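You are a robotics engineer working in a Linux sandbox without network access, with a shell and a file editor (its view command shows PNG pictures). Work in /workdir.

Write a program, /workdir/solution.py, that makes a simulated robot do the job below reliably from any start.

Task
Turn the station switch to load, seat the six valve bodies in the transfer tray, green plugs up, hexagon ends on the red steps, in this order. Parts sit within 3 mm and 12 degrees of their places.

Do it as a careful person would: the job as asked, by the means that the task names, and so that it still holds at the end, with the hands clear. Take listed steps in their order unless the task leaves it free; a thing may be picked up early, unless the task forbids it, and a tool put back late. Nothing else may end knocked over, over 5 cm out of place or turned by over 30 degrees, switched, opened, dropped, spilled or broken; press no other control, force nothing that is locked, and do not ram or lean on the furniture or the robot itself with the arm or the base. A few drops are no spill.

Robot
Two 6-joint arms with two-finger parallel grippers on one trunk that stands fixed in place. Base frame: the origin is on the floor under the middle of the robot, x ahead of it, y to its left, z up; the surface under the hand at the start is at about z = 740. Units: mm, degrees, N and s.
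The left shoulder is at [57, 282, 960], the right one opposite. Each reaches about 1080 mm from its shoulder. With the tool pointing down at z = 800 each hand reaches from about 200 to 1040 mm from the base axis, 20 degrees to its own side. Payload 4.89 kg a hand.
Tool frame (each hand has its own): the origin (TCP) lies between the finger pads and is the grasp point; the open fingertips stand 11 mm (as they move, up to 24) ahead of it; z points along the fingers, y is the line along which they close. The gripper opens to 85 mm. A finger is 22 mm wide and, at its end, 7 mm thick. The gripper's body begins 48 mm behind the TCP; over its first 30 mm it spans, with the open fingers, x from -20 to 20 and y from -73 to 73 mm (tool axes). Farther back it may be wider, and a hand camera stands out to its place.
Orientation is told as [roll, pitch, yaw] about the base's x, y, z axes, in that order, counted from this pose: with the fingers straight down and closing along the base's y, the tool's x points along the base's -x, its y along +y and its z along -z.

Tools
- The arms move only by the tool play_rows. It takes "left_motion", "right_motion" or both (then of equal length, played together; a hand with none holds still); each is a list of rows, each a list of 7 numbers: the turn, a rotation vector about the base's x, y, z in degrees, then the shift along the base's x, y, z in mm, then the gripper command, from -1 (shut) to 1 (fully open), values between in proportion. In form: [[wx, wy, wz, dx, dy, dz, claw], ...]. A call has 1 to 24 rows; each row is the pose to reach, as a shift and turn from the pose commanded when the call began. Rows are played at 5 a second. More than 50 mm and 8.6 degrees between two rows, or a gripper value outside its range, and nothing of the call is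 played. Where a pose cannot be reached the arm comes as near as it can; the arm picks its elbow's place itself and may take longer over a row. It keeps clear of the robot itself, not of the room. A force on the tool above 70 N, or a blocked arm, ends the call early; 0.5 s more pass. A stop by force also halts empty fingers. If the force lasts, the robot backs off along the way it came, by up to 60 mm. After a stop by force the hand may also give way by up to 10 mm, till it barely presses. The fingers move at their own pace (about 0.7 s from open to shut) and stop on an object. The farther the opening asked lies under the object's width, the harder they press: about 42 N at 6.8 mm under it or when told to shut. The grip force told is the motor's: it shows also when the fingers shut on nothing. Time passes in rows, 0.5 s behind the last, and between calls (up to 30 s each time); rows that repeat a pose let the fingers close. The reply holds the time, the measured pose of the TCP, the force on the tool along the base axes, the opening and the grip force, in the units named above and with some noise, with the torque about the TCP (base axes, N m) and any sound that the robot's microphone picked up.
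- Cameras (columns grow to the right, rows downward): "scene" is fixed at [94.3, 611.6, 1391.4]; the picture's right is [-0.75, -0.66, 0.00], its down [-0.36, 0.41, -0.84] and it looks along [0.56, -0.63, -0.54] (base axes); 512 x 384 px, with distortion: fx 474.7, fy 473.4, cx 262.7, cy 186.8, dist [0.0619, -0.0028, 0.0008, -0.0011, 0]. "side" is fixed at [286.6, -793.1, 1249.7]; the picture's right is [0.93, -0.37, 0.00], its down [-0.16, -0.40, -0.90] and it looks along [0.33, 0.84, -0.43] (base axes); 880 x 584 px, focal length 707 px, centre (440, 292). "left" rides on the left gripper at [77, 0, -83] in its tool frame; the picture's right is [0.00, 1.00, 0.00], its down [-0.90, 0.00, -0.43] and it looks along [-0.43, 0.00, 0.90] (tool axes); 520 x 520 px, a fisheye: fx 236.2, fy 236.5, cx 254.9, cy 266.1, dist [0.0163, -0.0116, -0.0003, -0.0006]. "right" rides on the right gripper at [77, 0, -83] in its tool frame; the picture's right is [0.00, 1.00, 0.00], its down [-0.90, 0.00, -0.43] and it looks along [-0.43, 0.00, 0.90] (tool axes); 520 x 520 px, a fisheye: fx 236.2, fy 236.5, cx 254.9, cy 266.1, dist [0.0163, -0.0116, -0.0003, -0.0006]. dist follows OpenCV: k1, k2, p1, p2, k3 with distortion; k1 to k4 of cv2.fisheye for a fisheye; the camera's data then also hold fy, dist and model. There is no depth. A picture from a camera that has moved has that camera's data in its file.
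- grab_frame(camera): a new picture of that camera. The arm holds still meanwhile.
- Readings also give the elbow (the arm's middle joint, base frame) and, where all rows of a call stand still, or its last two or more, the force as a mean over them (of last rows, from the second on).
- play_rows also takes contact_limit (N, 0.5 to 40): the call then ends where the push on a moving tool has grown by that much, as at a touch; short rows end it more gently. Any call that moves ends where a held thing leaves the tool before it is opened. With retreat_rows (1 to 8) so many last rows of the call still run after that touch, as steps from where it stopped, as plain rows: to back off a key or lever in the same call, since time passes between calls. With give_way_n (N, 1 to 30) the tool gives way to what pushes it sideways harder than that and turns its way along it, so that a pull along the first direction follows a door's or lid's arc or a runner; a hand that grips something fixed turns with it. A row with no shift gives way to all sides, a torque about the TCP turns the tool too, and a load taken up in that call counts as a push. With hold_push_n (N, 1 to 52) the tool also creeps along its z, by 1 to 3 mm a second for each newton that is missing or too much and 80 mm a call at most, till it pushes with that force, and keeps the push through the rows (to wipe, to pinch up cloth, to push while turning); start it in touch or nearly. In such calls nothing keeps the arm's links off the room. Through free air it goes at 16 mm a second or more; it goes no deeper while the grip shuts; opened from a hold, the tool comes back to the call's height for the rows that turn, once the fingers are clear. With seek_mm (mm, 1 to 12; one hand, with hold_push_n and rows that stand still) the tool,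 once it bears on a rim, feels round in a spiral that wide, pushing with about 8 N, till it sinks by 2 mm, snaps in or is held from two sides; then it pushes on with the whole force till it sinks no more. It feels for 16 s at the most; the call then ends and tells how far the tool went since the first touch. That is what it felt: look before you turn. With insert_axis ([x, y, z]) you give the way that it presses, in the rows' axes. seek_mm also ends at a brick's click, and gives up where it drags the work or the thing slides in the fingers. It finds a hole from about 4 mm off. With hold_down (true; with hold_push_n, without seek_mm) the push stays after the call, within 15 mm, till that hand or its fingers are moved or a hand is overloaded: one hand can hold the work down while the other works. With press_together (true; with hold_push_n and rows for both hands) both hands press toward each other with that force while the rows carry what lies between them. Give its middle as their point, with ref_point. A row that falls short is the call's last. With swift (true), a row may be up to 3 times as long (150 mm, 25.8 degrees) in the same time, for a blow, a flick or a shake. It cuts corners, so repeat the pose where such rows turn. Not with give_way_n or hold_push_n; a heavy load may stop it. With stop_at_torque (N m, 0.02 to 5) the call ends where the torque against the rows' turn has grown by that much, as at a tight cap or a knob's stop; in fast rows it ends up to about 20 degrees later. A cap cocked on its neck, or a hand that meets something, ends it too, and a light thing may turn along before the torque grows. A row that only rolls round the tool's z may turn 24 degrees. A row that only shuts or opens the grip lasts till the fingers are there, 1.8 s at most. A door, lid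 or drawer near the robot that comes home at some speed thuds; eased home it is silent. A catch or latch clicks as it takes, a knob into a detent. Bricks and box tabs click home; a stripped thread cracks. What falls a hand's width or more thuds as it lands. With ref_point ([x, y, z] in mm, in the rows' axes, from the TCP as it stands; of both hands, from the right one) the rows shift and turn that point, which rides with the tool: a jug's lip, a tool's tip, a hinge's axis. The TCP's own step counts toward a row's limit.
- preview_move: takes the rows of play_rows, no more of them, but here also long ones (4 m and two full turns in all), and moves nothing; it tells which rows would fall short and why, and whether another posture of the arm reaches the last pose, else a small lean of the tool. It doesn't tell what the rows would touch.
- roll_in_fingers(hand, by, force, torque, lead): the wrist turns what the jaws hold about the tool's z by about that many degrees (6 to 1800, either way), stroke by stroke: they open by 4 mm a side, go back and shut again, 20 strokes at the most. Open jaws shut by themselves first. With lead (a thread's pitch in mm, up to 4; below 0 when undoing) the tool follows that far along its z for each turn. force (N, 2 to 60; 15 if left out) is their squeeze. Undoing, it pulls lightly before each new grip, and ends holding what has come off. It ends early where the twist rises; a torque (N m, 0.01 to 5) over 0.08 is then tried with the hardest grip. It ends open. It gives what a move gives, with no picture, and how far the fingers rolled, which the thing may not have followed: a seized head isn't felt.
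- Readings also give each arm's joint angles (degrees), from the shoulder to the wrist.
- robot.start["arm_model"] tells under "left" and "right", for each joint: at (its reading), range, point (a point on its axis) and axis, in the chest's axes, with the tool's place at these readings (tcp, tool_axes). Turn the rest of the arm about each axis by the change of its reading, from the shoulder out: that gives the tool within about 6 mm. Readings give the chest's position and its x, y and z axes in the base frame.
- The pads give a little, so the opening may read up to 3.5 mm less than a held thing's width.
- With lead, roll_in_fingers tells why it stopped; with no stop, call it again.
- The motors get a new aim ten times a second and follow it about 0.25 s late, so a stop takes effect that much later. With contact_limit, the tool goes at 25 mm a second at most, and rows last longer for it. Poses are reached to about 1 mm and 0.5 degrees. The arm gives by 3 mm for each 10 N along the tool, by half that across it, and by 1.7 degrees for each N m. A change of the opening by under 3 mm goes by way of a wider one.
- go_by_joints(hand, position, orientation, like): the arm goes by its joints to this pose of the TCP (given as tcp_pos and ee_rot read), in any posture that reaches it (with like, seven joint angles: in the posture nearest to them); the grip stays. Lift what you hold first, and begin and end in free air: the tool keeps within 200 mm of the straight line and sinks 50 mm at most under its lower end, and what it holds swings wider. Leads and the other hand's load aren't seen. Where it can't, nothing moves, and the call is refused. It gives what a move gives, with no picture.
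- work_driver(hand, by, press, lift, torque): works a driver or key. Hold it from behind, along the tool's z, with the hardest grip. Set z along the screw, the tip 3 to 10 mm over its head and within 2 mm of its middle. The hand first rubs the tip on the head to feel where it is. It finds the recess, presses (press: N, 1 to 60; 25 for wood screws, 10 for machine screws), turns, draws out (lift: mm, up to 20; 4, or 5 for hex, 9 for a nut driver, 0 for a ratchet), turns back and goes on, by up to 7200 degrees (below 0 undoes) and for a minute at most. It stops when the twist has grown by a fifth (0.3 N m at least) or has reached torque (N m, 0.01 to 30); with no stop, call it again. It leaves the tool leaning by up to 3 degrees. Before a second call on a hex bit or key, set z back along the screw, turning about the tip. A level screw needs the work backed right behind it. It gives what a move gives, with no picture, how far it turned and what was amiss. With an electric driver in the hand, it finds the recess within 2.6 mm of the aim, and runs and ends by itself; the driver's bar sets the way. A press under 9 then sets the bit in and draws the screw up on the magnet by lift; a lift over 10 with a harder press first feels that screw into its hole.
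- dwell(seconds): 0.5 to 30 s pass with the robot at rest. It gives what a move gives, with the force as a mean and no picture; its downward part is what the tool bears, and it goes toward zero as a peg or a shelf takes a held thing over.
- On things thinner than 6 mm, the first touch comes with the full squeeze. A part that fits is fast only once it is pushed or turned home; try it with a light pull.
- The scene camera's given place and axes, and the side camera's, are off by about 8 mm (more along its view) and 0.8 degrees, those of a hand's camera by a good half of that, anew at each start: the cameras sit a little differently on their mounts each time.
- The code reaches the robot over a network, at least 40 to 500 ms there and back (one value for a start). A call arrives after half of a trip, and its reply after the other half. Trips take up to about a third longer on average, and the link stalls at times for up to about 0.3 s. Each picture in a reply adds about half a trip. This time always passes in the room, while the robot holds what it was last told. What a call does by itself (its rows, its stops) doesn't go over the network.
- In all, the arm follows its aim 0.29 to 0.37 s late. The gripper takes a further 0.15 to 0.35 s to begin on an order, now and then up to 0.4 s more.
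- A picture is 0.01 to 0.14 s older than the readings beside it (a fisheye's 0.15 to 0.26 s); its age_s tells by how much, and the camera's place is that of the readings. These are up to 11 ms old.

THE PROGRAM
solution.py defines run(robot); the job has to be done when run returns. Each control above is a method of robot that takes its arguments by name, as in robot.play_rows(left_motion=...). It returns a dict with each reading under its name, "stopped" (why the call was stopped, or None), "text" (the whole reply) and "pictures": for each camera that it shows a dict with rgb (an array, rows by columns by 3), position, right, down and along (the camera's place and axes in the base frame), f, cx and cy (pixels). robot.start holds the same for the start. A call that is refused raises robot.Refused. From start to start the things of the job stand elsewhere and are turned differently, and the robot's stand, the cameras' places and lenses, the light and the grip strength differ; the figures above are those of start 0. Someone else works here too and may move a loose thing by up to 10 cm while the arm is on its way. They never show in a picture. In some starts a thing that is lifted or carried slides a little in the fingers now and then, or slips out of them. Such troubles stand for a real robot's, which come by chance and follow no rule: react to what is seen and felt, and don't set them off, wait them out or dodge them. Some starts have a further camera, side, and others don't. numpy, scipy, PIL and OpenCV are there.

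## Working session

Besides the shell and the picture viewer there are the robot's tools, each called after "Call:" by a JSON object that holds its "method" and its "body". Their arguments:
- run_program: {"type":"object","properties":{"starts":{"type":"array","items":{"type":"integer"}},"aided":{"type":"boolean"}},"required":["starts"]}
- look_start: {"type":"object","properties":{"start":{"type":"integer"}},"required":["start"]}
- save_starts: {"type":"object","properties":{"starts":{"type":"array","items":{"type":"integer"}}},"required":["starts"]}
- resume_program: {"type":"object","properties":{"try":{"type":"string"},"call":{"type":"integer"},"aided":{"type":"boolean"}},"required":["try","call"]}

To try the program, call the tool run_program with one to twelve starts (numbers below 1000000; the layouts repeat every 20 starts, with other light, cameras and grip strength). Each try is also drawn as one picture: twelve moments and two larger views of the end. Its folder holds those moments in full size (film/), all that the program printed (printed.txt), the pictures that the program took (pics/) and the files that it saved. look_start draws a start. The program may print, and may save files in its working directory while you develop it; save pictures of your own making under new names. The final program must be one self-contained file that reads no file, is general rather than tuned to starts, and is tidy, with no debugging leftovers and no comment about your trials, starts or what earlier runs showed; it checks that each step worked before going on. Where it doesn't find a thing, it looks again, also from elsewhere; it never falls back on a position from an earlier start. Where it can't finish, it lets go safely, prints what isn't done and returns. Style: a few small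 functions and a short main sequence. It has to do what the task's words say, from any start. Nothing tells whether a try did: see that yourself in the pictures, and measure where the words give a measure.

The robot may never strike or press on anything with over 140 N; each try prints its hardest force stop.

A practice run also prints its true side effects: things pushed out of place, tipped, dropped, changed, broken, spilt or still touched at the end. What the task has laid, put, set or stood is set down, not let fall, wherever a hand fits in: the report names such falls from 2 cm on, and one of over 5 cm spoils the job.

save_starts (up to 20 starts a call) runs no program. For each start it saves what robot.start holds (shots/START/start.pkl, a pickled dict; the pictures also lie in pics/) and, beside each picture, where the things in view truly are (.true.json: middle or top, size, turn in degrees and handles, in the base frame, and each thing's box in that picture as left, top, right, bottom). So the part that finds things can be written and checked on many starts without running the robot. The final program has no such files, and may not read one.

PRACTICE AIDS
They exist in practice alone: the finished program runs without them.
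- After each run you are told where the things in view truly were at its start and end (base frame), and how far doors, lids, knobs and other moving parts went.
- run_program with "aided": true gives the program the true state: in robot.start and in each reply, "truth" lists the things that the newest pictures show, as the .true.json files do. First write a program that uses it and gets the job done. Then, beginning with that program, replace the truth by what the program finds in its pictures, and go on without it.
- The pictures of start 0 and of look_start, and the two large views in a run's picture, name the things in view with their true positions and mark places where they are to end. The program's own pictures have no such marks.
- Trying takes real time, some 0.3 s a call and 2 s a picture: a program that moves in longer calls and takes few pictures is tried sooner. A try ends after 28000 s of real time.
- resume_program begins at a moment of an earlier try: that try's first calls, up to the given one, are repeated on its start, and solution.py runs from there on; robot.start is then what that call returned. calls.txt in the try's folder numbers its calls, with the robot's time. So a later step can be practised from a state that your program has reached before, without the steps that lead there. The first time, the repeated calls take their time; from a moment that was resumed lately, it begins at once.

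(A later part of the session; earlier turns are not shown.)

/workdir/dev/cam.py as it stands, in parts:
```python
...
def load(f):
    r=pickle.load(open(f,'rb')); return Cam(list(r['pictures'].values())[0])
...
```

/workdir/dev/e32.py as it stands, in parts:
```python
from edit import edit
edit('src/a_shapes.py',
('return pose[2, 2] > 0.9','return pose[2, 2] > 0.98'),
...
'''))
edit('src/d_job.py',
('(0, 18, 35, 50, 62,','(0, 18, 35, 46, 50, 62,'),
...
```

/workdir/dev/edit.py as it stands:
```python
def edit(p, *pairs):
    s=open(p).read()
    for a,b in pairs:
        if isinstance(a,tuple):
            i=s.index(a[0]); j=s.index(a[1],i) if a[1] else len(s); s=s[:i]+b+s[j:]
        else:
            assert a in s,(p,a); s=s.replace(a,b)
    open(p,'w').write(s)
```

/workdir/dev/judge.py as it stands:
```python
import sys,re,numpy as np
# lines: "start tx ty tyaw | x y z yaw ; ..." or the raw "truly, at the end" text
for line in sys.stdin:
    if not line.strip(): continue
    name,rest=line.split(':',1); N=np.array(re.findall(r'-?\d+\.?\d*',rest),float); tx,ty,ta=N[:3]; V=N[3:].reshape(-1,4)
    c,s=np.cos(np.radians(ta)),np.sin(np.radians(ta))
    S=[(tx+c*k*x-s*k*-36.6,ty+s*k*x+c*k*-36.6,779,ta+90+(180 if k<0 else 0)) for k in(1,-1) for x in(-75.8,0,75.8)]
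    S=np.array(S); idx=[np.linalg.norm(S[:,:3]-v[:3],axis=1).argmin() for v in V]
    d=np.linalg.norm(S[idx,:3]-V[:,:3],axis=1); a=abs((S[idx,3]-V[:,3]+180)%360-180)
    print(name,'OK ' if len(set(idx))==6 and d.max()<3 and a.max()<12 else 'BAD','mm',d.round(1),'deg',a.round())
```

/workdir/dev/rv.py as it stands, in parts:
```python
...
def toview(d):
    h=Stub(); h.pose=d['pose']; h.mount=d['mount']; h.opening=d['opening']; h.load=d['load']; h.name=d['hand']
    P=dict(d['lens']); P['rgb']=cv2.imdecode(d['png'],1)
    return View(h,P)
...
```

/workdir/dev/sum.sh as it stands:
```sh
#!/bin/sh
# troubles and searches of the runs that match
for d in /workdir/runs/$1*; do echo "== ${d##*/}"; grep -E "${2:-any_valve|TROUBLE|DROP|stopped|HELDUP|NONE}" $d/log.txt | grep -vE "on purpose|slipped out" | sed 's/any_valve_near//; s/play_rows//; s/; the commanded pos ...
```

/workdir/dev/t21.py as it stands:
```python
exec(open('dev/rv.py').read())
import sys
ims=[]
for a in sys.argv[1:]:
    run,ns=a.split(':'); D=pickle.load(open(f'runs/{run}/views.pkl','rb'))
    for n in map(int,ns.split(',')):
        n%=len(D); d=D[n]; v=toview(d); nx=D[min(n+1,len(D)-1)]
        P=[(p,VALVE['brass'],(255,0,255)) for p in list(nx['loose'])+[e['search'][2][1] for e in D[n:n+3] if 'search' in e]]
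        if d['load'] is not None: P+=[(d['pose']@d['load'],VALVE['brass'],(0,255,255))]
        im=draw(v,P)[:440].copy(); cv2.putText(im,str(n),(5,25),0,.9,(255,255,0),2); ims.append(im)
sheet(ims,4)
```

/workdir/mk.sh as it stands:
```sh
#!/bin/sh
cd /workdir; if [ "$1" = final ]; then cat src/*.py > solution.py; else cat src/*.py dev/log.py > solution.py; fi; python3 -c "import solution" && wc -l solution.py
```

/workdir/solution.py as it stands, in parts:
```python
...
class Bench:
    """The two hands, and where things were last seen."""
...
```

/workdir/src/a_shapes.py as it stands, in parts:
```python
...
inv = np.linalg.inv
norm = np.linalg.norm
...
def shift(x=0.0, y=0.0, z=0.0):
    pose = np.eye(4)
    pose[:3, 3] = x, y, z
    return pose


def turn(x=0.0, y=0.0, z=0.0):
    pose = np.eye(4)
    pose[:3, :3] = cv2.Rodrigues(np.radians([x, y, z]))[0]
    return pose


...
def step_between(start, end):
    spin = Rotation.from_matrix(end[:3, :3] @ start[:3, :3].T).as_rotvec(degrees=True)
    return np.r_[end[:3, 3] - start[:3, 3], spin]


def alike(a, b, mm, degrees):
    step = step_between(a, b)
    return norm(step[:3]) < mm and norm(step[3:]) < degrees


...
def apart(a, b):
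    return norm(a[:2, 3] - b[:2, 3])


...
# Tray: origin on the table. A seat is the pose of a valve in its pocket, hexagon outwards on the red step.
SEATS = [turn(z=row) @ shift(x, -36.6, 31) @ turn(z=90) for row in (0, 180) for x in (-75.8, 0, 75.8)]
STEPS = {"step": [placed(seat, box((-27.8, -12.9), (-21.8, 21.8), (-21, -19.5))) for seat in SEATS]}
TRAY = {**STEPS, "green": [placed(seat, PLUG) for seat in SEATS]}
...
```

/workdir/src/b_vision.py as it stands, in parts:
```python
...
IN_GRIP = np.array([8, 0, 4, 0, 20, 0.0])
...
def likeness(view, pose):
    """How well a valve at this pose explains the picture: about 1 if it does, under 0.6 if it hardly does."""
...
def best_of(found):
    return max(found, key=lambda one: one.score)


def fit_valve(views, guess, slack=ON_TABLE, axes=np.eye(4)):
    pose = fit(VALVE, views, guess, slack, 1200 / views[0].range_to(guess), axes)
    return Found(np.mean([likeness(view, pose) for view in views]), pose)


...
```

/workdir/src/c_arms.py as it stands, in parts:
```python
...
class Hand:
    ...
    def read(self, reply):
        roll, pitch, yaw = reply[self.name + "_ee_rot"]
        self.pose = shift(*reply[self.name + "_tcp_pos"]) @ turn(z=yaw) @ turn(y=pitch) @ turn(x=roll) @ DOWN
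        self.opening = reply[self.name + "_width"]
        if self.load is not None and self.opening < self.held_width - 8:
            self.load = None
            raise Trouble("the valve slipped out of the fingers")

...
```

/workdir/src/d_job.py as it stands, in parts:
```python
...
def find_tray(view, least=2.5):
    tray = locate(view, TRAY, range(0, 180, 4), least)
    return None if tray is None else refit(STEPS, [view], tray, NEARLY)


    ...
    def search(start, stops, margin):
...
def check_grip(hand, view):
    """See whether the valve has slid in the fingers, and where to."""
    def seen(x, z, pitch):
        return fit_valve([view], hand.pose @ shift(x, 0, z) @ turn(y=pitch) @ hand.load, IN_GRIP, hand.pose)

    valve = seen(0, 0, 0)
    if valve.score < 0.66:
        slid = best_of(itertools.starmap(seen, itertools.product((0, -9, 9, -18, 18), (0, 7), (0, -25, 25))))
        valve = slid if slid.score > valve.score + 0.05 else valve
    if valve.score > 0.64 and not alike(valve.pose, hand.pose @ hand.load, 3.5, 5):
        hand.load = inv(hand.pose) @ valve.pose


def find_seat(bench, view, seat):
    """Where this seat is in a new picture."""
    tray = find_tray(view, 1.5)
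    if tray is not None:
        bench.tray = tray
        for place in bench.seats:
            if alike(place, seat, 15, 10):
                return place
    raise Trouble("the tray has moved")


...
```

```bash
cd /workdir && cat dev/rv.py && cat > dev/t32.py <<'EOF'
exec(open('dev/rv.py').read())
import glob
rows=[]
for run in sorted(glob.glob('runs/025_*')+glob.glob('runs/024_*')):
    D=pickle.load(open(run+'/views.pkl','rb'))
    for n,d in enumerate(D):
        if d['load'] is None: continue
        v=toview(d); believed=d['pose']@d['load']
        def seen(x,z,p): return fit_valve([v], d['pose']@shift(x,0,z)@turn(y=p)@d['load'], IN_GRIP, d['pose'])
        val=seen(0,0,0)
        if val.score<0.66:
            slid=best_of(itertools.starmap(seen, itertools.product((0,-9,9,-18,18),(0,7),(0,-25,25))))
            val=slid if slid.score>val.score+0.05 else val
        old=val.score>0.64 and not alike(val.pose,believed,3.5,5)
        lk=likeness(v,believed)
        if old: print(run[5:],n,f'w{d["opening"]} score {val.score:.2f} like {lk:.2f} diff {val.score-lk:.2f}',step_between(d['load'],inv(d['pose'])@val.pose).round(1),flush=True)
EOF
timeout 560 python3 dev/t32.py
```

```text
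exec(open('/workdir/dev/off.py').read())
def loadviews(run):
    return pickle.load(open(glob.glob(f'/workdir/runs/{run}*/views.pkl')[0],'rb'))
def toview(d):
    h=Stub(); h.pose=d['pose']; h.mount=d['mount']; h.opening=d['opening']; h.load=d['load']; h.name=d['hand']
    P=dict(d['lens']); P['rgb']=cv2.imdecode(d['png'],1)
    return View(h,P)
def crop(view,im,pose,k,r):
    ray=unit(placed(inv(view.camera),pose[:3,3])); a=np.arccos(ray[2]); f=unit(ray[:2])*a*view.lens['f']+[view.lens['cx'],view.lens['cy']]
    u,v=(f*k).astype(int); im=cv2.copyMakeBorder(im,r,r,r,r,0); return im[v:v+2*r,u:u+2*r]
def sheet(ims,n,path='/workdir/m.png'):
    ims=ims+[np.zeros_like(ims[0])]*(-len(ims)%n)
    cv2.imwrite(path,np.vstack([np.hstack(ims[i:i+n]) for i in range(0,len(ims),n)])[...,::-1])
def maskedges(view,im,k):
    for c,col in (('brass',(0,255,255)),('green',(255,255,0))):
        r=view.edges[c]; a=np.arccos(r[:,2:]); p=unit(r[:,:2])*a*view.bend(a)*[view.lens['f'],view.lens['fy']]+[view.lens['cx'],view.lens['cy']]
        p=np.round((p+.5)*k-.5).astype(int).clip(0,im.shape[0]-1); im[p[:,1],p[:,0]]=col
    return im
024_start19 43 w53.6 score 0.83 like 0.63 diff 0.20 [ 1.9 -0.  -3.2 -0.  -0.7  0. ]
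024_start19 61 w17.5 score 0.76 like 0.51 diff 0.26 [-3.  -0.   2.1 -0.  -3.9  0. ]
024_start19 66 w53.7 score 0.80 like 0.63 diff 0.18 [ 0.4 -0.  -0.5 -0.   5.3  0. ]
024_start23 60 w53.8 score 0.78 like 0.59 diff 0.19 [ 1.  -0.  -0.9 -0.   5.4  0. ]
024_start23 73 w53.5 score 0.80 like 0.61 diff 0.19 [ 1.2 -0.  -1.8 -0.   5.1  0. ]
024_start24 20 w41.9 score 0.84 like 0.05 diff 0.79 [ 0.3 -0.   5.8 -0.  -9.2 -0. ]
024_start24 157 w53.6 score 0.83 like 0.65 diff 0.18 [ 0.2 -0.  -0.2  0.   5.1 -0. ]
024_start24 166 w53.5 score 0.84 like 0.62 diff 0.22 [ 1.3 -0.  -0.9 -0.   5.6 -0. ]
025_start1000 43 w53.6 score 0.72 like 0.57 diff 0.15 [ 1.5 -0.  -0.3  0.  -7.7  0. ]
025_start1000 53 w41.7 score 0.83 like 0.44 diff 0.39 [ 0.1  0.   2.7  0.  -5.8  0. ]
025_start1021 34 w42.0 score 0.72 like 0.31 diff 0.42 [ 0.9 -0.   3.6 -0.  -4.2  0. ]
025_start1042 34 w42.2 score 0.74 like 0.34 diff 0.40 [0.2 0.  3.6 0.  3.9 0. ]
025_start1042 69 w16.6 score 0.66 like -0.14 diff 0.80 [ -0.1  -0.    9.2   0.  -12.6  -0. ]
025_start1126 15 w41.7 score 0.87 like 0.37 diff 0.50 [-0.1 -0.   3.6  0.  -4.   0. ]
025_start1126 25 w42.3 score 0.79 like 0.37 diff 0.42 [ 0.1  0.   3.4  0.  -5.1  0. ]
025_start1168 45 w42.0 score 0.80 like 0.17 diff 0.63 [ 1.3  0.   3.3 -0.  -9.1  0. ]
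```

```bash
cd /workdir && python3 - <<'EOF'
import sys; sys.path.insert(0,'dev')
from edit import edit
edit('src/d_job.py',("    if valve.score > 0.64 and not alike(valve.pose, hand.pose @ hand.load, 3.5, 5):\n","    if valve.score > max(0.55, likeness(view, hand.pose @ hand.load) + 0.17):\n"))
EOF
./mk.sh
```

```text
1278 solution.py
```

Call:
{"method": "run_program", "body": {"starts": [1210,1231,1252,1273,1294,1315,1336,1357,1378,1399]}}

```text
start 1210: the program ran to its end; ended at 478 s after 241 calls; force stops 0; side effects: none; picture: runs/026_start1210/film.png
truly, at the start (base frame, mm): station switch middle [788.0, 235.0, 806.0], turned to -40.0 degrees (shut -40.0, open 40.0); transfer tray middle [699.0, 21.0, 751.0], turned 149.0 degrees; plugged valve body middle [927.0, -324.0, 769.0], turned -10.0 degrees; plugged valve body middle [702.0, -178.0, 769.0], turned -18.0 degrees; plugged valve body middle [800.0, -457.0, 769.0], turned -151.0 degrees; plugged valve body middle [863.0, -196.0, 769.0], turned 80.0 degrees; plugged valve body middle [717.0, -339.0, 769.0], turned -116.0 degrees; plugged valve body middle [933.0, -17.0, 769.0], turned -145.0 degrees
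truly, at the end (base frame, mm): station switch middle [788.0, 235.0, 806.0], turned to 40.0 degrees (shut -40.0, open 40.0); transfer tray middle [699.0, 21.0, 751.0], turned 149.0 degrees; plugged valve body middle [680.0, -11.0, 779.0], turned 60.0 degrees; plugged valve body middle [718.0, 53.0, 779.0], turned -121.0 degrees; plugged valve body middle [653.0, 91.0, 779.0], turned -121.0 degrees; plugged valve body middle [783.0, 14.0, 779.0], turned -121.0 degrees; plugged valve body middle [615.0, 29.0, 779.0], turned 59.0 degrees; plugged valve body middle [745.0, -49.0, 779.0], turned 60.0 degrees
truly, parts that move: station switch turns from -40 (shut) to 40 (open) degrees: -40 at the start, -40 to 40 on the way, 40 at the end
The switch is at LOAD.
All six valves are seated.

start 1231: the program ran to its end; ended at 444 s after 234 calls; force stops 0; side effects: none; picture: runs/026_start1231/film.png
truly, at the start (base frame, mm): station switch middle [638.0, 335.0, 806.0], turned to -40.0 degrees (shut -40.0, open 40.0); transfer tray middle [670.0, 104.0, 751.0], turned 4.0 degrees; plugged valve body middle [468.0, 65.0, 769.0], turned -98.0 degrees; plugged valve body middle [821.0, -294.0, 769.0], turned 144.0 degrees; plugged valve body middle [511.0, -32.0, 769.0], turned -151.0 degrees; plugged valve body middle [519.0, -259.0, 769.0], turned 33.0 degrees; plugged valve body middle [693.0, -63.0, 769.0], turned -18.0 degrees; plugged valve body middle [678.0, -229.0, 769.0], turned -72.0 degrees
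truly, at the end (base frame, mm): station switch middle [638.0, 335.0, 806.0], turned to 40.0 degrees (shut -40.0, open 40.0); transfer tray middle [670.0, 104.0, 751.0], turned 4.0 degrees; plugged valve body middle [748.0, 72.0, 779.0], turned 94.0 degrees; plugged valve body middle [667.0, 140.0, 779.0], turned -86.0 degrees; plugged valve body middle [591.0, 135.0, 779.0], turned -86.0 degrees; plugged valve body middle [673.0, 68.0, 779.0], turned 94.0 degrees; plugged valve body middle [596.0, 62.0, 779.0], turned 93.0 degrees; plugged valve body middle [743.0, 145.0, 779.0], turned -87.0 degrees
truly, parts that move: station switch turns from -40 (shut) to 40 (open) degrees: -40 at the start, -40 to 40 on the way, 40 at the end
The switch is at LOAD.
All six valves are seated.

start 1252: the program ran to its end; ended at 428 s after 223 calls; force stops 0; side effects: none; picture: runs/026_start1252/film.png
truly, at the start (base frame, mm): station switch middle [688.0, 235.0, 806.0], turned to -40.0 degrees (shut -40.0, open 40.0); transfer tray middle [646.0, 29.0, 751.0], turned 174.0 degrees; plugged valve body middle [529.0, -233.0, 769.0], turned -42.0 degrees; plugged valve body middle [502.0, -390.0, 769.0], turned -82.0 degrees; plugged valve body middle [816.0, -421.0, 769.0], turned 125.0 degrees; plugged valve body middle [464.0, -53.0, 769.0], turned -104.0 degrees; plugged valve body middle [631.0, -240.0, 769.0], turned 91.0 degrees; plugged valve body middle [596.0, -375.0, 769.0], turned -66.0 degrees
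truly, at the end (base frame, mm): station switch middle [688.0, 235.0, 806.0], turned to 40.0 degrees (shut -40.0, open 40.0); transfer tray middle [646.0, 29.0, 751.0], turned 174.0 degrees; plugged valve body middle [567.0, 1.0, 779.0], turned 84.0 degrees; plugged valve body middle [649.0, 66.0, 779.0], turned -96.0 degrees; plugged valve body middle [726.0, 57.0, 779.0], turned -97.0 degrees; plugged valve body middle [643.0, -7.0, 779.0], turned 84.0 degrees; plugged valve body middle [574.0, 73.0, 779.0], turned -96.0 degrees; plugged valve body middle [717.0, -15.0, 779.0], turned 84.0 degrees
truly, parts that move: station switch turns from -40 (shut) to 40 (open) degrees: -40 at the start, -40 to 40 on the way, 40 at the end
The switch is at LOAD.
All six valves are seated.

start 1273: the program ran to its end; ended at 506 s after 237 calls; force stops 0; side effects: none; picture: runs/026_start1273/film.png
truly, at the start (base frame, mm): station switch middle [738.0, 385.0, 806.0], turned to -40.0 degrees (shut -40.0, open 40.0); transfer tray middle [801.0, 68.0, 751.0], turned -86.0 degrees; plugged valve body middle [867.0, -260.0, 769.0], turned 71.0 degrees; plugged valve body middle [790.0, -217.0, 769.0], turned -119.0 degrees; plugged valve body middle [641.0, -279.0, 769.0], turned -32.0 degrees; plugged valve body middle [654.0, 10.0, 769.0], turned 98.0 degrees; plugged valve body middle [855.0, -120.0, 769.0], turned 33.0 degrees; plugged valve body middle [703.0, -191.0, 769.0], turned -135.0 degrees
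truly, at the end (base frame, mm): station switch middle [738.0, 385.0, 806.0], turned to 40.0 degrees (shut -40.0, open 40.0); transfer tray middle [801.0, 68.0, 751.0], turned -87.0 degrees; plugged valve body middle [770.0, -10.0, 779.0], turned 3.0 degrees; plugged valve body middle [765.0, 65.0, 779.0], turned 4.0 degrees; plugged valve body middle [760.0, 141.0, 779.0], turned 3.0 degrees; plugged valve body middle [837.0, 70.0, 779.0], turned -176.0 degrees; plugged valve body middle [842.0, -6.0, 779.0], turned -176.0 degrees; plugged valve body middle [833.0, 145.0, 779.0], turned -177.0 degrees
truly, parts that move: station switch turns from -40 (shut) to 40 (open) degrees: -40 at the start, -40 to 40 on the way, 40 at the end
The switch is at LOAD.
Looking again: things do not lie as they did
All six valves are seated.

start 1294: the program ran to its end; ended at 718 s after 337 calls; force stops 0; side effects: none; picture: runs/026_start1294/film.png
truly, at the start (base frame, mm): station switch middle [738.0, 385.0, 806.0], turned to -40.0 degrees (shut -40.0, open 40.0); transfer tray middle [735.0, 97.0, 751.0], turned 162.0 degrees; plugged valve body middle [766.0, -87.0, 769.0], turned 46.0 degrees; plugged valve body middle [880.0, -158.0, 769.0], turned 51.0 degrees; plugged valve body middle [771.0, -387.0, 769.0], turned 31.0 degrees; plugged valve body middle [773.0, -183.0, 769.0], turned -29.0 degrees; plugged valve body middle [605.0, -207.0, 769.0], turned -24.0 degrees; plugged valve body middle [557.0, -127.0, 769.0], turned 94.0 degrees
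truly, at the end (base frame, mm): station switch middle [738.0, 385.0, 806.0], turned to 40.0 degrees (shut -40.0, open 40.0); transfer tray middle [735.0, 97.0, 751.0], turned 162.0 degrees; plugged valve body middle [746.0, 132.0, 779.0], turned -108.0 degrees; plugged valve body middle [795.0, 38.0, 779.0], turned 72.0 degrees; plugged valve body middle [651.0, 86.0, 779.0], turned 71.0 degrees; plugged valve body middle [724.0, 62.0, 779.0], turned 71.0 degrees; plugged valve body middle [674.0, 155.0, 779.0], turned -109.0 degrees; plugged valve body middle [819.0, 107.0, 779.0], turned -109.0 degrees
truly, parts that move: station switch turns from -40 (shut) to 40 (open) degrees: -40 at the start, -40 to 40 on the way, 40 at the end
The switch is at LOAD.
Looking again: the valve slipped out of the fingers
Looking again: the valve slipped out of the fingers
All six valves are seated.

start 1315: the program ran to its end; ended at 418 s after 229 calls; force stops 0; side effects: none; picture: runs/026_start1315/film.png
truly, at the start (base frame, mm): station switch middle [638.0, 335.0, 806.0], turned to -40.0 degrees (shut -40.0, open 40.0); transfer tray middle [628.0, 94.0, 751.0], turned -171.0 degrees; plugged valve body middle [476.0, -106.0, 769.0], turned -7.0 degrees; plugged valve body middle [793.0, -213.0, 769.0], turned 93.0 degrees; plugged valve body middle [562.0, -187.0, 769.0], turned -134.0 degrees; plugged valve body middle [740.0, -371.0, 769.0], turned 53.0 degrees; plugged valve body middle [692.0, -136.0, 769.0], turned 141.0 degrees; plugged valve body middle [791.0, -126.0, 769.0], turned 82.0 degrees
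truly, at the end (base frame, mm): station switch middle [638.0, 335.0, 806.0], turned to 40.0 degrees (shut -40.0, open 40.0); transfer tray middle [628.0, 94.0, 751.0], turned -171.0 degrees; plugged valve body middle [709.0, 70.0, 779.0], turned 99.0 degrees; plugged valve body middle [634.0, 58.0, 779.0], turned 99.0 degrees; plugged valve body middle [622.0, 130.0, 779.0], turned -81.0 degrees; plugged valve body middle [697.0, 142.0, 779.0], turned -81.0 degrees; plugged valve body middle [558.0, 47.0, 779.0], turned 99.0 degrees; plugged valve body middle [548.0, 119.0, 779.0], turned -81.0 degrees
truly, parts that move: station switch turns from -40 (shut) to 40 (open) degrees: -40 at the start, -40 to 40 on the way, 40 at the end
The switch is at LOAD.
All six valves are seated.

start 1336: the program ran to its end; ended at 509 s after 227 calls; force stops 0; side effects: none; picture: runs/026_start1336/film.png
truly, at the start (base frame, mm): station switch middle [788.0, 285.0, 806.0], turned to -40.0 degrees (shut -40.0, open 40.0); transfer tray middle [718.0, -6.0, 751.0], turned 93.0 degrees; plugged valve body middle [556.0, -130.0, 769.0], turned -168.0 degrees; plugged valve body middle [849.0, -343.0, 769.0], turned -36.0 degrees; plugged valve body middle [556.0, -271.0, 769.0], turned -94.0 degrees; plugged valve body middle [638.0, -225.0, 769.0], turned 30.0 degrees; plugged valve body middle [723.0, -498.0, 769.0], turned -36.0 degrees; plugged valve body middle [925.0, -131.0, 769.0], turned -152.0 degrees
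truly, at the end (base frame, mm): station switch middle [788.0, 285.0, 806.0], turned to 40.0 degrees (shut -40.0, open 40.0); transfer tray middle [718.0, -6.0, 751.0], turned 93.0 degrees; plugged valve body middle [681.0, -9.0, 779.0], turned 3.0 degrees; plugged valve body middle [678.0, 68.0, 779.0], turned 3.0 degrees; plugged valve body middle [755.0, -5.0, 779.0], turned -177.0 degrees; plugged valve body middle [759.0, -81.0, 779.0], turned -177.0 degrees; plugged valve body middle [751.0, 71.0, 779.0], turned -177.0 degrees; plugged valve body middle [685.0, -84.0, 779.0], turned 3.0 degrees
truly, parts that move: station switch turns from -40 (shut) to 40 (open) degrees: -40 at the start, -40 to 40 on the way, 40 at the end
The switch is at LOAD.
All six valves are seated.

start 1357: the program ran to its end; ended at 479 s after 226 calls; force stops 0; side effects: none; picture: runs/026_start1357/film.png
truly, at the start (base frame, mm): station switch middle [638.0, 335.0, 806.0], turned to -40.0 degrees (shut -40.0, open 40.0); transfer tray middle [722.0, 85.0, 751.0], turned -80.0 degrees; plugged valve body middle [660.0, -135.0, 769.0], turned -125.0 degrees; plugged valve body middle [501.0, -67.0, 769.0], turned 148.0 degrees; plugged valve body middle [783.0, -291.0, 769.0], turned 170.0 degrees; plugged valve body middle [458.0, -274.0, 769.0], turned 84.0 degrees; plugged valve body middle [622.0, -355.0, 769.0], turned 56.0 degrees; plugged valve body middle [759.0, -118.0, 769.0], turned -99.0 degrees
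truly, at the end (base frame, mm): station switch middle [638.0, 335.0, 806.0], turned to 40.0 degrees (shut -40.0, open 40.0); transfer tray middle [722.0, 85.0, 751.0], turned -80.0 degrees; plugged valve body middle [698.0, 3.0, 779.0], turned 10.0 degrees; plugged valve body middle [745.0, 167.0, 779.0], turned -170.0 degrees; plugged valve body middle [673.0, 153.0, 779.0], turned 10.0 degrees; plugged valve body middle [685.0, 79.0, 779.0], turned 10.0 degrees; plugged valve body middle [759.0, 92.0, 779.0], turned -170.0 degrees; plugged valve body middle [771.0, 16.0, 779.0], turned -170.0 degrees
truly, parts that move: station switch turns from -40 (shut) to 40 (open) degrees: -40 at the start, -40 to 40 on the way, 40 at the end
The switch is at LOAD.
All six valves are seated.

start 1378: the program ran to its end; ended at 477 s after 233 calls; force stops 0; side effects: none; picture: runs/026_start1378/film.png
truly, at the start (base frame, mm): station switch middle [688.0, 385.0, 806.0], turned to -40.0 degrees (shut -40.0, open 40.0); transfer tray middle [630.0, 146.0, 751.0], turned 76.0 degrees; plugged valve body middle [590.0, -175.0, 769.0], turned 91.0 degrees; plugged valve body middle [732.0, -117.0, 769.0], turned 162.0 degrees; plugged valve body middle [965.0, -220.0, 769.0], turned 36.0 degrees; plugged valve body middle [830.0, -49.0, 769.0], turned 6.0 degrees; plugged valve body middle [773.0, -221.0, 769.0], turned -33.0 degrees; plugged valve body middle [555.0, -74.0, 769.0], turned 5.0 degrees
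truly, at the end (base frame, mm): station switch middle [688.0, 385.0, 806.0], turned to 40.0 degrees (shut -40.0, open 40.0); transfer tray middle [630.0, 146.0, 751.0], turned 76.0 degrees; plugged valve body middle [683.0, 211.0, 779.0], turned 166.0 degrees; plugged valve body middle [646.0, 63.0, 779.0], turned 166.0 degrees; plugged valve body middle [575.0, 80.0, 779.0], turned -14.0 degrees; plugged valve body middle [665.0, 137.0, 779.0], turned 166.0 degrees; plugged valve body middle [613.0, 228.0, 779.0], turned -14.0 degrees; plugged valve body middle [595.0, 155.0, 779.0], turned -14.0 degrees
truly, parts that move: station switch turns from -40 (shut) to 40 (open) degrees: -40 at the start, -40 to 40 on the way, 40 at the end
The switch is at LOAD.
All six valves are seated.

start 1399: the program ran to its end; ended at 477 s after 248 calls; force stops 0; side effects: none; picture: runs/026_start1399/film.png
truly, at the start (base frame, mm): station switch middle [788.0, 285.0, 806.0], turned to -40.0 degrees (shut -40.0, open 40.0); transfer tray middle [788.0, 23.0, 751.0], turned -161.0 degrees; plugged valve body middle [740.0, -282.0, 769.0], turned -152.0 degrees; plugged valve body middle [654.0, -225.0, 769.0], turned -153.0 degrees; plugged valve body middle [840.0, -303.0, 769.0], turned -152.0 degrees; plugged valve body middle [873.0, -139.0, 769.0], turned 7.0 degrees; plugged valve body middle [771.0, -168.0, 769.0], turned 175.0 degrees; plugged valve body middle [925.0, -214.0, 769.0], turned -167.0 degrees
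truly, at the end (base frame, mm): station switch middle [788.0, 285.0, 806.0], turned to 40.0 degrees (shut -40.0, open 40.0); transfer tray middle [788.0, 23.0, 751.0], turned -161.0 degrees; plugged valve body middle [704.0, 32.0, 779.0], turned -71.0 degrees; plugged valve body middle [871.0, 13.0, 779.0], turned 109.0 degrees; plugged valve body middle [848.0, 83.0, 779.0], turned -70.0 degrees; plugged valve body middle [777.0, 57.0, 779.0], turned -71.0 degrees; plugged valve body middle [801.0, -12.0, 779.0], turned 109.0 degrees; plugged valve body middle [729.0, -37.0, 779.0], turned 109.0 degrees
truly, parts that move: station switch turns from -40 (shut) to 40 (open) degrees: -40 at the start, -40 to 40 on the way, 40 at the end
The switch is at LOAD.
All six valves are seated.
```

```bash
cd /workdir && python3 dev/judge.py <<'EOF'
s1210: 699 21 149; 680 -11 779 60; 718 53 779 -121; 653 91 779 -121; 783 14 779 -121; 615 29 779 59; 745 -49 779 60
s1231: 670 104 4; 748 72 779 94; 667 140 779 -86; 591 135 779 -86; 673 68 779 94; 596 62 779 93; 743 145 779 -87
s1252: 646 29 174; 567 1 779 84; 649 66 779 -96; 726 57 779 -97; 643 -7 779 84; 574 73 779 -96; 717 -15 779 84
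s1273: 801 68 -87; 770 -10 779 3; 765 65 779 4; 760 141 779 3; 837 70 779 -176; 842 -6 779 -176; 833 145 779 -177
s1294: 735 97 162; 746 132 779 -108; 795 38 779 72; 651 86 779 71; 724 62 779 71; 674 155 779 -109; 819 107 779 -109
s1315: 628 94 -171; 709 70 779 99; 634 58 779 99; 622 130 779 -81; 697 142 779 -81; 558 47 779 99; 548 119 779 -81
s1336: 718 -6 93; 681 -9 779 3; 678 68 779 3; 755 -5 779 -177; 759 -81 779 -177; 751 71 779 -177; 685 -84 779 3
s1357: 722 85 -80; 698 3 779 10; 745 167 779 -170; 673 153 779 10; 685 79 779 10; 759 92 779 -170; 771 16 779 -170
s1378: 630 146 76; 683 211 779 166; 646 63 779 166; 575 80 779 -14; 665 137 779 166; 613 228 779 -14; 595 155 779 -14
s1399: 788 23 -161; 704 32 779 -71; 871 13 779 109; 848 83 779 -70; 777 57 779 -71; 801 -12 779 109; 729 -37 779 109
EOF
dev/sum.sh 026; grep -c "press" runs/026*/log.txt
```

```text
s1210 OK  mm [0.6 0.6 0.4 0.7 0.4 0.4] deg [1. 0. 0. 0. 0. 1.]
s1231 OK  mm [0.8 0.7 0.9 0.7 1.  0.8] deg [0. 0. 0. 0. 1. 1.]
s1252 OK  mm [0.5 1.  0.9 0.9 0.5 0.6] deg [0. 0. 1. 0. 0. 0.]
s1273 OK  mm [1.6 1.2 0.9 0.6 0.5 0.8] deg [0. 1. 0. 1. 1. 0.]
s1294 OK  mm [0.4 1.1 0.7 0.4 0.3 1.5] deg [0. 0. 1. 1. 1. 1.]
s1315 OK  mm [0.5 0.3 0.3 0.1 1.3 0.9] deg [0. 0. 0. 0. 0. 0.]
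s1336 OK  mm [1.2 0.6 1.  1.3 0.7 0.6] deg [0. 0. 0. 0. 0. 0.]
s1357 OK  mm [1.5 1.  0.4 1.  1.2 0.7] deg [0. 0. 0. 0. 0. 0.]
s1378 OK  mm [0.9 1.3 1.7 0.5 0.4 0.5] deg [0. 0. 0. 0. 0. 0.]
s1399 OK  mm [1.  0.6 0.8 1.1 1.2 1. ] deg [0. 0. 1. 0. 0. 0.]
== 026_start1210
[c62 p16] at [ 709.2 -180.8] score 0.79 (701.4,-178.0,760.0 y-17.8 t0.1)
== 026_start1231
[c65 p17] at [509. -35.6] score 0.73 (511.7,-31.7,759.9 y-152.3 t3.7)
== 026_start1252
== 026_start1273
[c120 p26] pick_up TROUBLE things do not lie as they did
== 026_start1294
[c93 p20]  4 (right hand): SLIP[884.9, -151.7, 859.8]
[c109 p25] at [ 908.8 -171.4] score 0.81 (907.0,-175.6,760.6 y51.5 t110.6)
[c145 p33] at [680. -80.] score 0.79 (680.6,-79.0,760.9 y0.8 t109.8)
[c155 p34]  10 (right hand): SLIP['heard: thud'] [684.9, -95.2, 919.4]
[c171 p39] at [ 858.5 -129.5] score 0.86 (857.7,-132.5,760.2 y45.0 t59.7)
== 026_start1315
== 026_start1336
== 026_start1357
== 026_start1378
[c65 p17] at [562.2 -75.8] score 0.86 (555.5,-74.5,760.1 y5.1 t0.5)
== 026_start1399
[c238 p49] at [729.2 -39.2] score 0.85 (728.8,-37.1,771.2 y108.8 t0.1)
[c247 p52] at [706.2 26.7] score 0.85 (704.4,32.4,771.3 y-70.5 t0.4)
runs/026_start1210/log.txt:7
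runs/026_start1231/log.txt:7
runs/026_start1252/log.txt:6
runs/026_start1273/log.txt:7
runs/026_start1294/log.txt:8
runs/026_start1315/log.txt:8
runs/026_start1336/log.txt:6
runs/026_start1357/log.txt:7
runs/026_start1378/log.txt:7
runs/026_start1399/log.txt:6
```

View /workdir/runs/026_start1294/film.png

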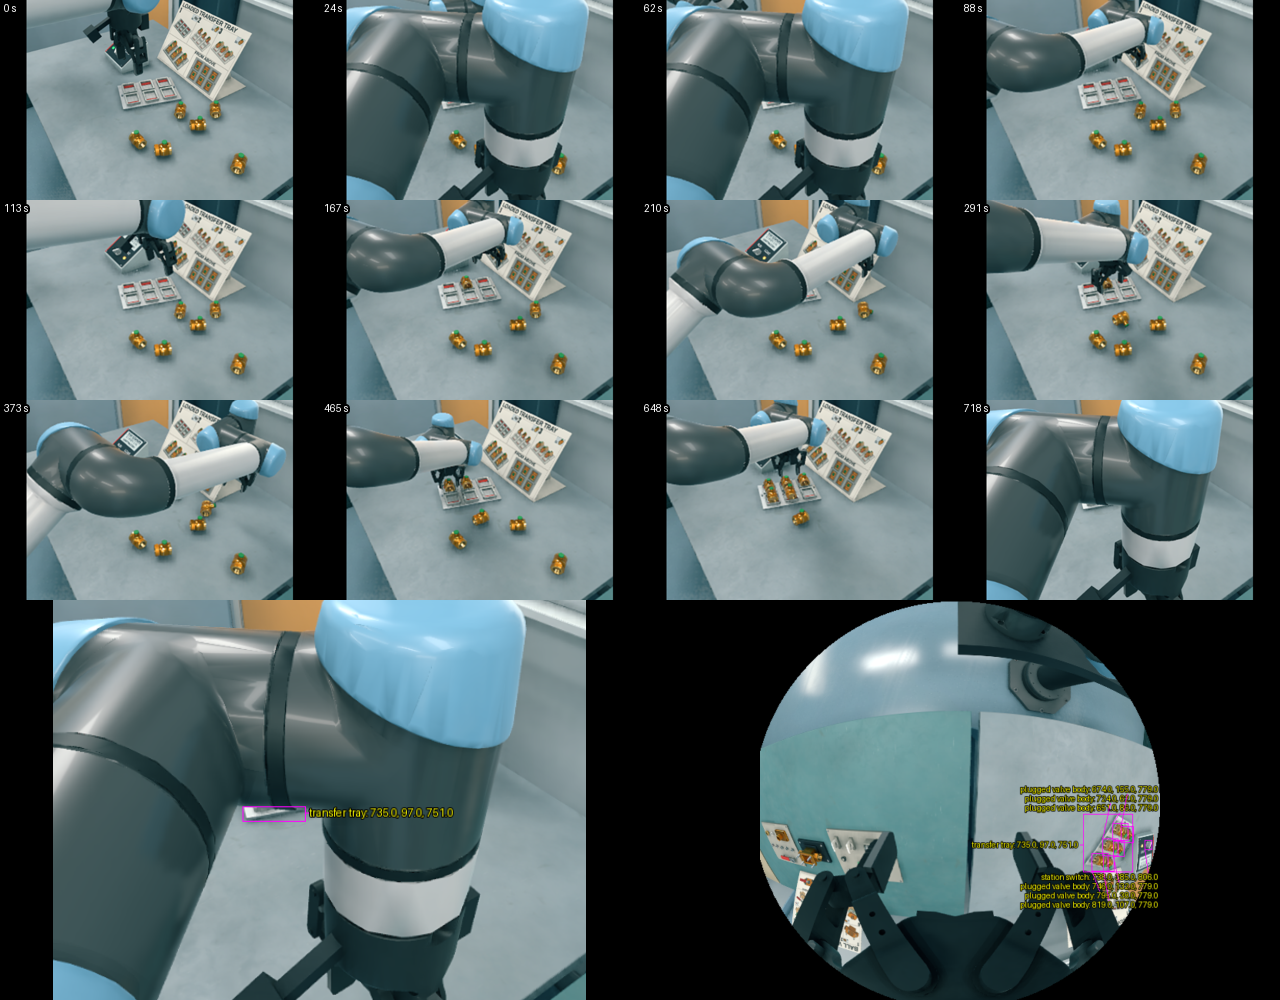

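```bash
cd /workdir && tail -14 runs/026_start1399/log.txt | cut -c1-260; ./mk.sh final && awk 'length>120' solution.py | wc -l && grep -nE "open\(|pickle|truth|print\(|#" solution.py && python3 -m pyflakes solution.py 2>&1 | head; md5sum solution.py
```

```text
[376s c199 p40] check_tray tray (788.5,23.1,740.0 y19.4 t0.0) seated [-0.4  0.2  0.4 -0.1  0.2  0.5] [-0.1  0.2  0.1  0.6 -0.3 -0.7] [ 0.1  1.2  0.1  0.9 -0.1 -0.2] [ 0.1 -0.1  0.2 -0.8 -0.2  1.1] [-0.2 -0.1  0.5 -0.2 -0.4 -0.8] n5 cpu 3.6
[376s c199 p40] plan right valve (839.4,-302.8,761.0 y-151.5 t0.0) grasp w17 x5 cost8 tilt35 -> (847.9,82.8,771.0 y-70.6 t0.0) cpu 0.2
[386s c203 p41] take_stock seated 5 unclear [] loose (839.5,-303.0,761.0 y-152.2 t0.0) cpu 0.4
[396s c208 p41] pick_up width 17.7 cpu 0.7
[400s c211 p42] check_grip fit [-0.  -0.   1.   0.   3.6  0. ] 0.60 w17.7 change [0. 0. 0. 0. 0. 0.] like 0.55 cpu 3.0
[410s c215 p43] check_grip fit [ 0.  -0.   1.4  0.   3.9  0. ] 0.69 w17.7 change [0. 0. 0. 0. 0. 0.] like 0.63 cpu 0.1
[415s c217 p43]     press [-0.7  0.6  0.   0.3  0.2  0.1] w 17.7
[418s c219 p43] set_down tray (860.6,47.9,740.0 y19.8 t0.0) cpu 4.6
[431s c229 p46] take_stock seated 4 unclear [] loose  cpu 0.5
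[431s c229 p46] take_stock seated 4 unclear [[729.0, -39.0], [706.0, 27.0]] loose  cpu 1.0
[431s c229 p46] check_tray tray (788.9,23.1,740.0 y19.4 t0.0) seated [-0.3  0.1 -0.   0.4  0.1 -0. ] [ 0.   1.4 -0.1  0.9  0.4 -1.1] [ 0.  -0.5 -0.1 -0.9 -0.6  0.6] [ 0.  -0.2 -0.1 -0.7 -0.4  0.6] n4 cpu 6.1
[446s c238 p49] any_valve_near at [729.2 -39.2] score 0.85 (728.8,-37.1,771.2 y108.8 t0.1) each [0.89, 0.88, 0.78] cpu 7.7
[466s c247 p52] any_valve_near at [706.2  26.7] score 0.85 (704.4,32.4,771.3 y-70.5 t0.4) each [0.87, 0.87, 0.81] cpu 6.5
[477s c248 p52] end cpu 80
1186 solution.py
0
24:# ---------------------------------------------------------------- poses
71:# ---------------------------------------------------------------- shapes, each a set of convex parts
98:# Valve: origin in the middle of the bore, x from the hexagon to the round end, z towards the plug.
106:LEANING = [UPRIGHT @ turn(x=roll) for roll in (13, -13)]  # let go like this, a valve rights itself
110:# Tray: origin on the table. A seat is the pose of a valve in its pocket, hexagon outwards on the red step.
117:# Switch box: origin on the table under the knob. On its face x runs down the slope and z into the box.
126:# Instruction board: origin in the middle of its lower edge. On its sheet x runs upwards and y to the left.
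136:# The robot's own trunk and shoulders, in the base frame.
139:# Hand, in the tool's frame.
160:# ---------------------------------------------------------------- pictures
162:# How far a fit may move a pose: along x, y and z, and about them.
169:# The pixels by which a colour ends short of its thing's outline.
172:# How well a fitted valve explains its pictures.
298:# ---------------------------------------------------------------- fitting shapes to pictures
505:# ---------------------------------------------------------------- arms
508:Grasp = namedtuple("Grasp", "effort width pose")  # pose: the tool's, in the valve's frame
510:WRIST_RADII = (60, 65, 90)  # around the three wrist joints, from the hand inwards
525:        self.claw, self.load, self.held_width = 1.0, None, 0  # load: the held valve's pose in the tool's frame
654:# ---------------------------------------------------------------- the workplace
672:        self.seated, self.loose, self.unclear = [], [], []  # valves; of the unclear ones only the place is known
673:        self.misses = []  # poses of the tool at which picking up went wrong
752:# ---------------------------------------------------------------- finding things
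856:    least = WELL if len(plugged) == len(SEATS) else PASSABLY  # a stray valve may hide part of a seated one
878:# ---------------------------------------------------------------- planning
883:ROOMY, TIGHT = 3, -7  # the least room around a grasp: as a rule, and where nothing else is left
966:# ---------------------------------------------------------------- the job
1102:            print("Trying again:", trouble)
1146:            print("Looking again:", trouble)
1158:            print("Trying again:", trouble)
1180:        print("The switch is at LOAD.")
1183:        print("All six valves are seated.")
1185:        print(f"Not done: {trouble}; {len(SEATS) - len(bench.seated)} of the valves are not seated.")
python3.13: No module named pyflakes
cb64fc193ea1b28f47f4c5a41fbef70e  solution.py
```

```bash
cd /workdir && python3 - <<'EOF'
import glob,re,numpy as np
n=0
for f in sorted(glob.glob('runs/02[3-6]*/log.txt')):
    last=None
    for l in open(f):
        m=re.search(r'(check_tray|set_down) tray \(([-\d.]+),([-\d.]+)',l)
        if 'tray has moved' in l: print(f,l[:100].strip())
        if m:
            p=np.array([float(m[2]),float(m[3])]); n+=m[1]=='set_down'
            if last is not None and np.linalg.norm(p-last)>4: print(f,l[:70].strip(),round(np.linalg.norm(p-last),1))
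            last=p
print(n)
EOF
python3 dev/t21.py 026_start1399:41,42,44,45
```

```text
runs/026_start1399/log.txt [418s c219 p43] set_down tray (860.6,47.9,740.0 y19.8 t0.0) cpu 4.6 76.2
runs/026_start1399/log.txt [431s c229 p46] check_tray tray (788.9,23.1,740.0 y19.4 t0.0) seated [ 75.9
245
```

View /workdir/m.png

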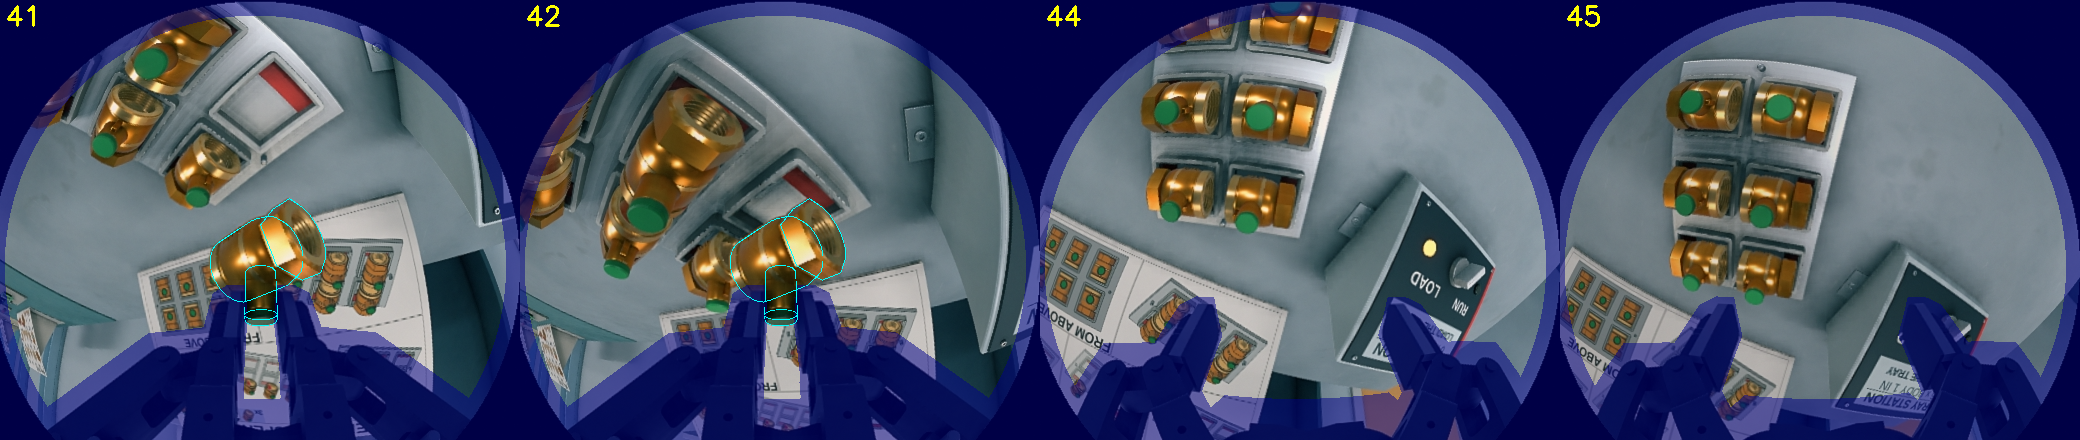

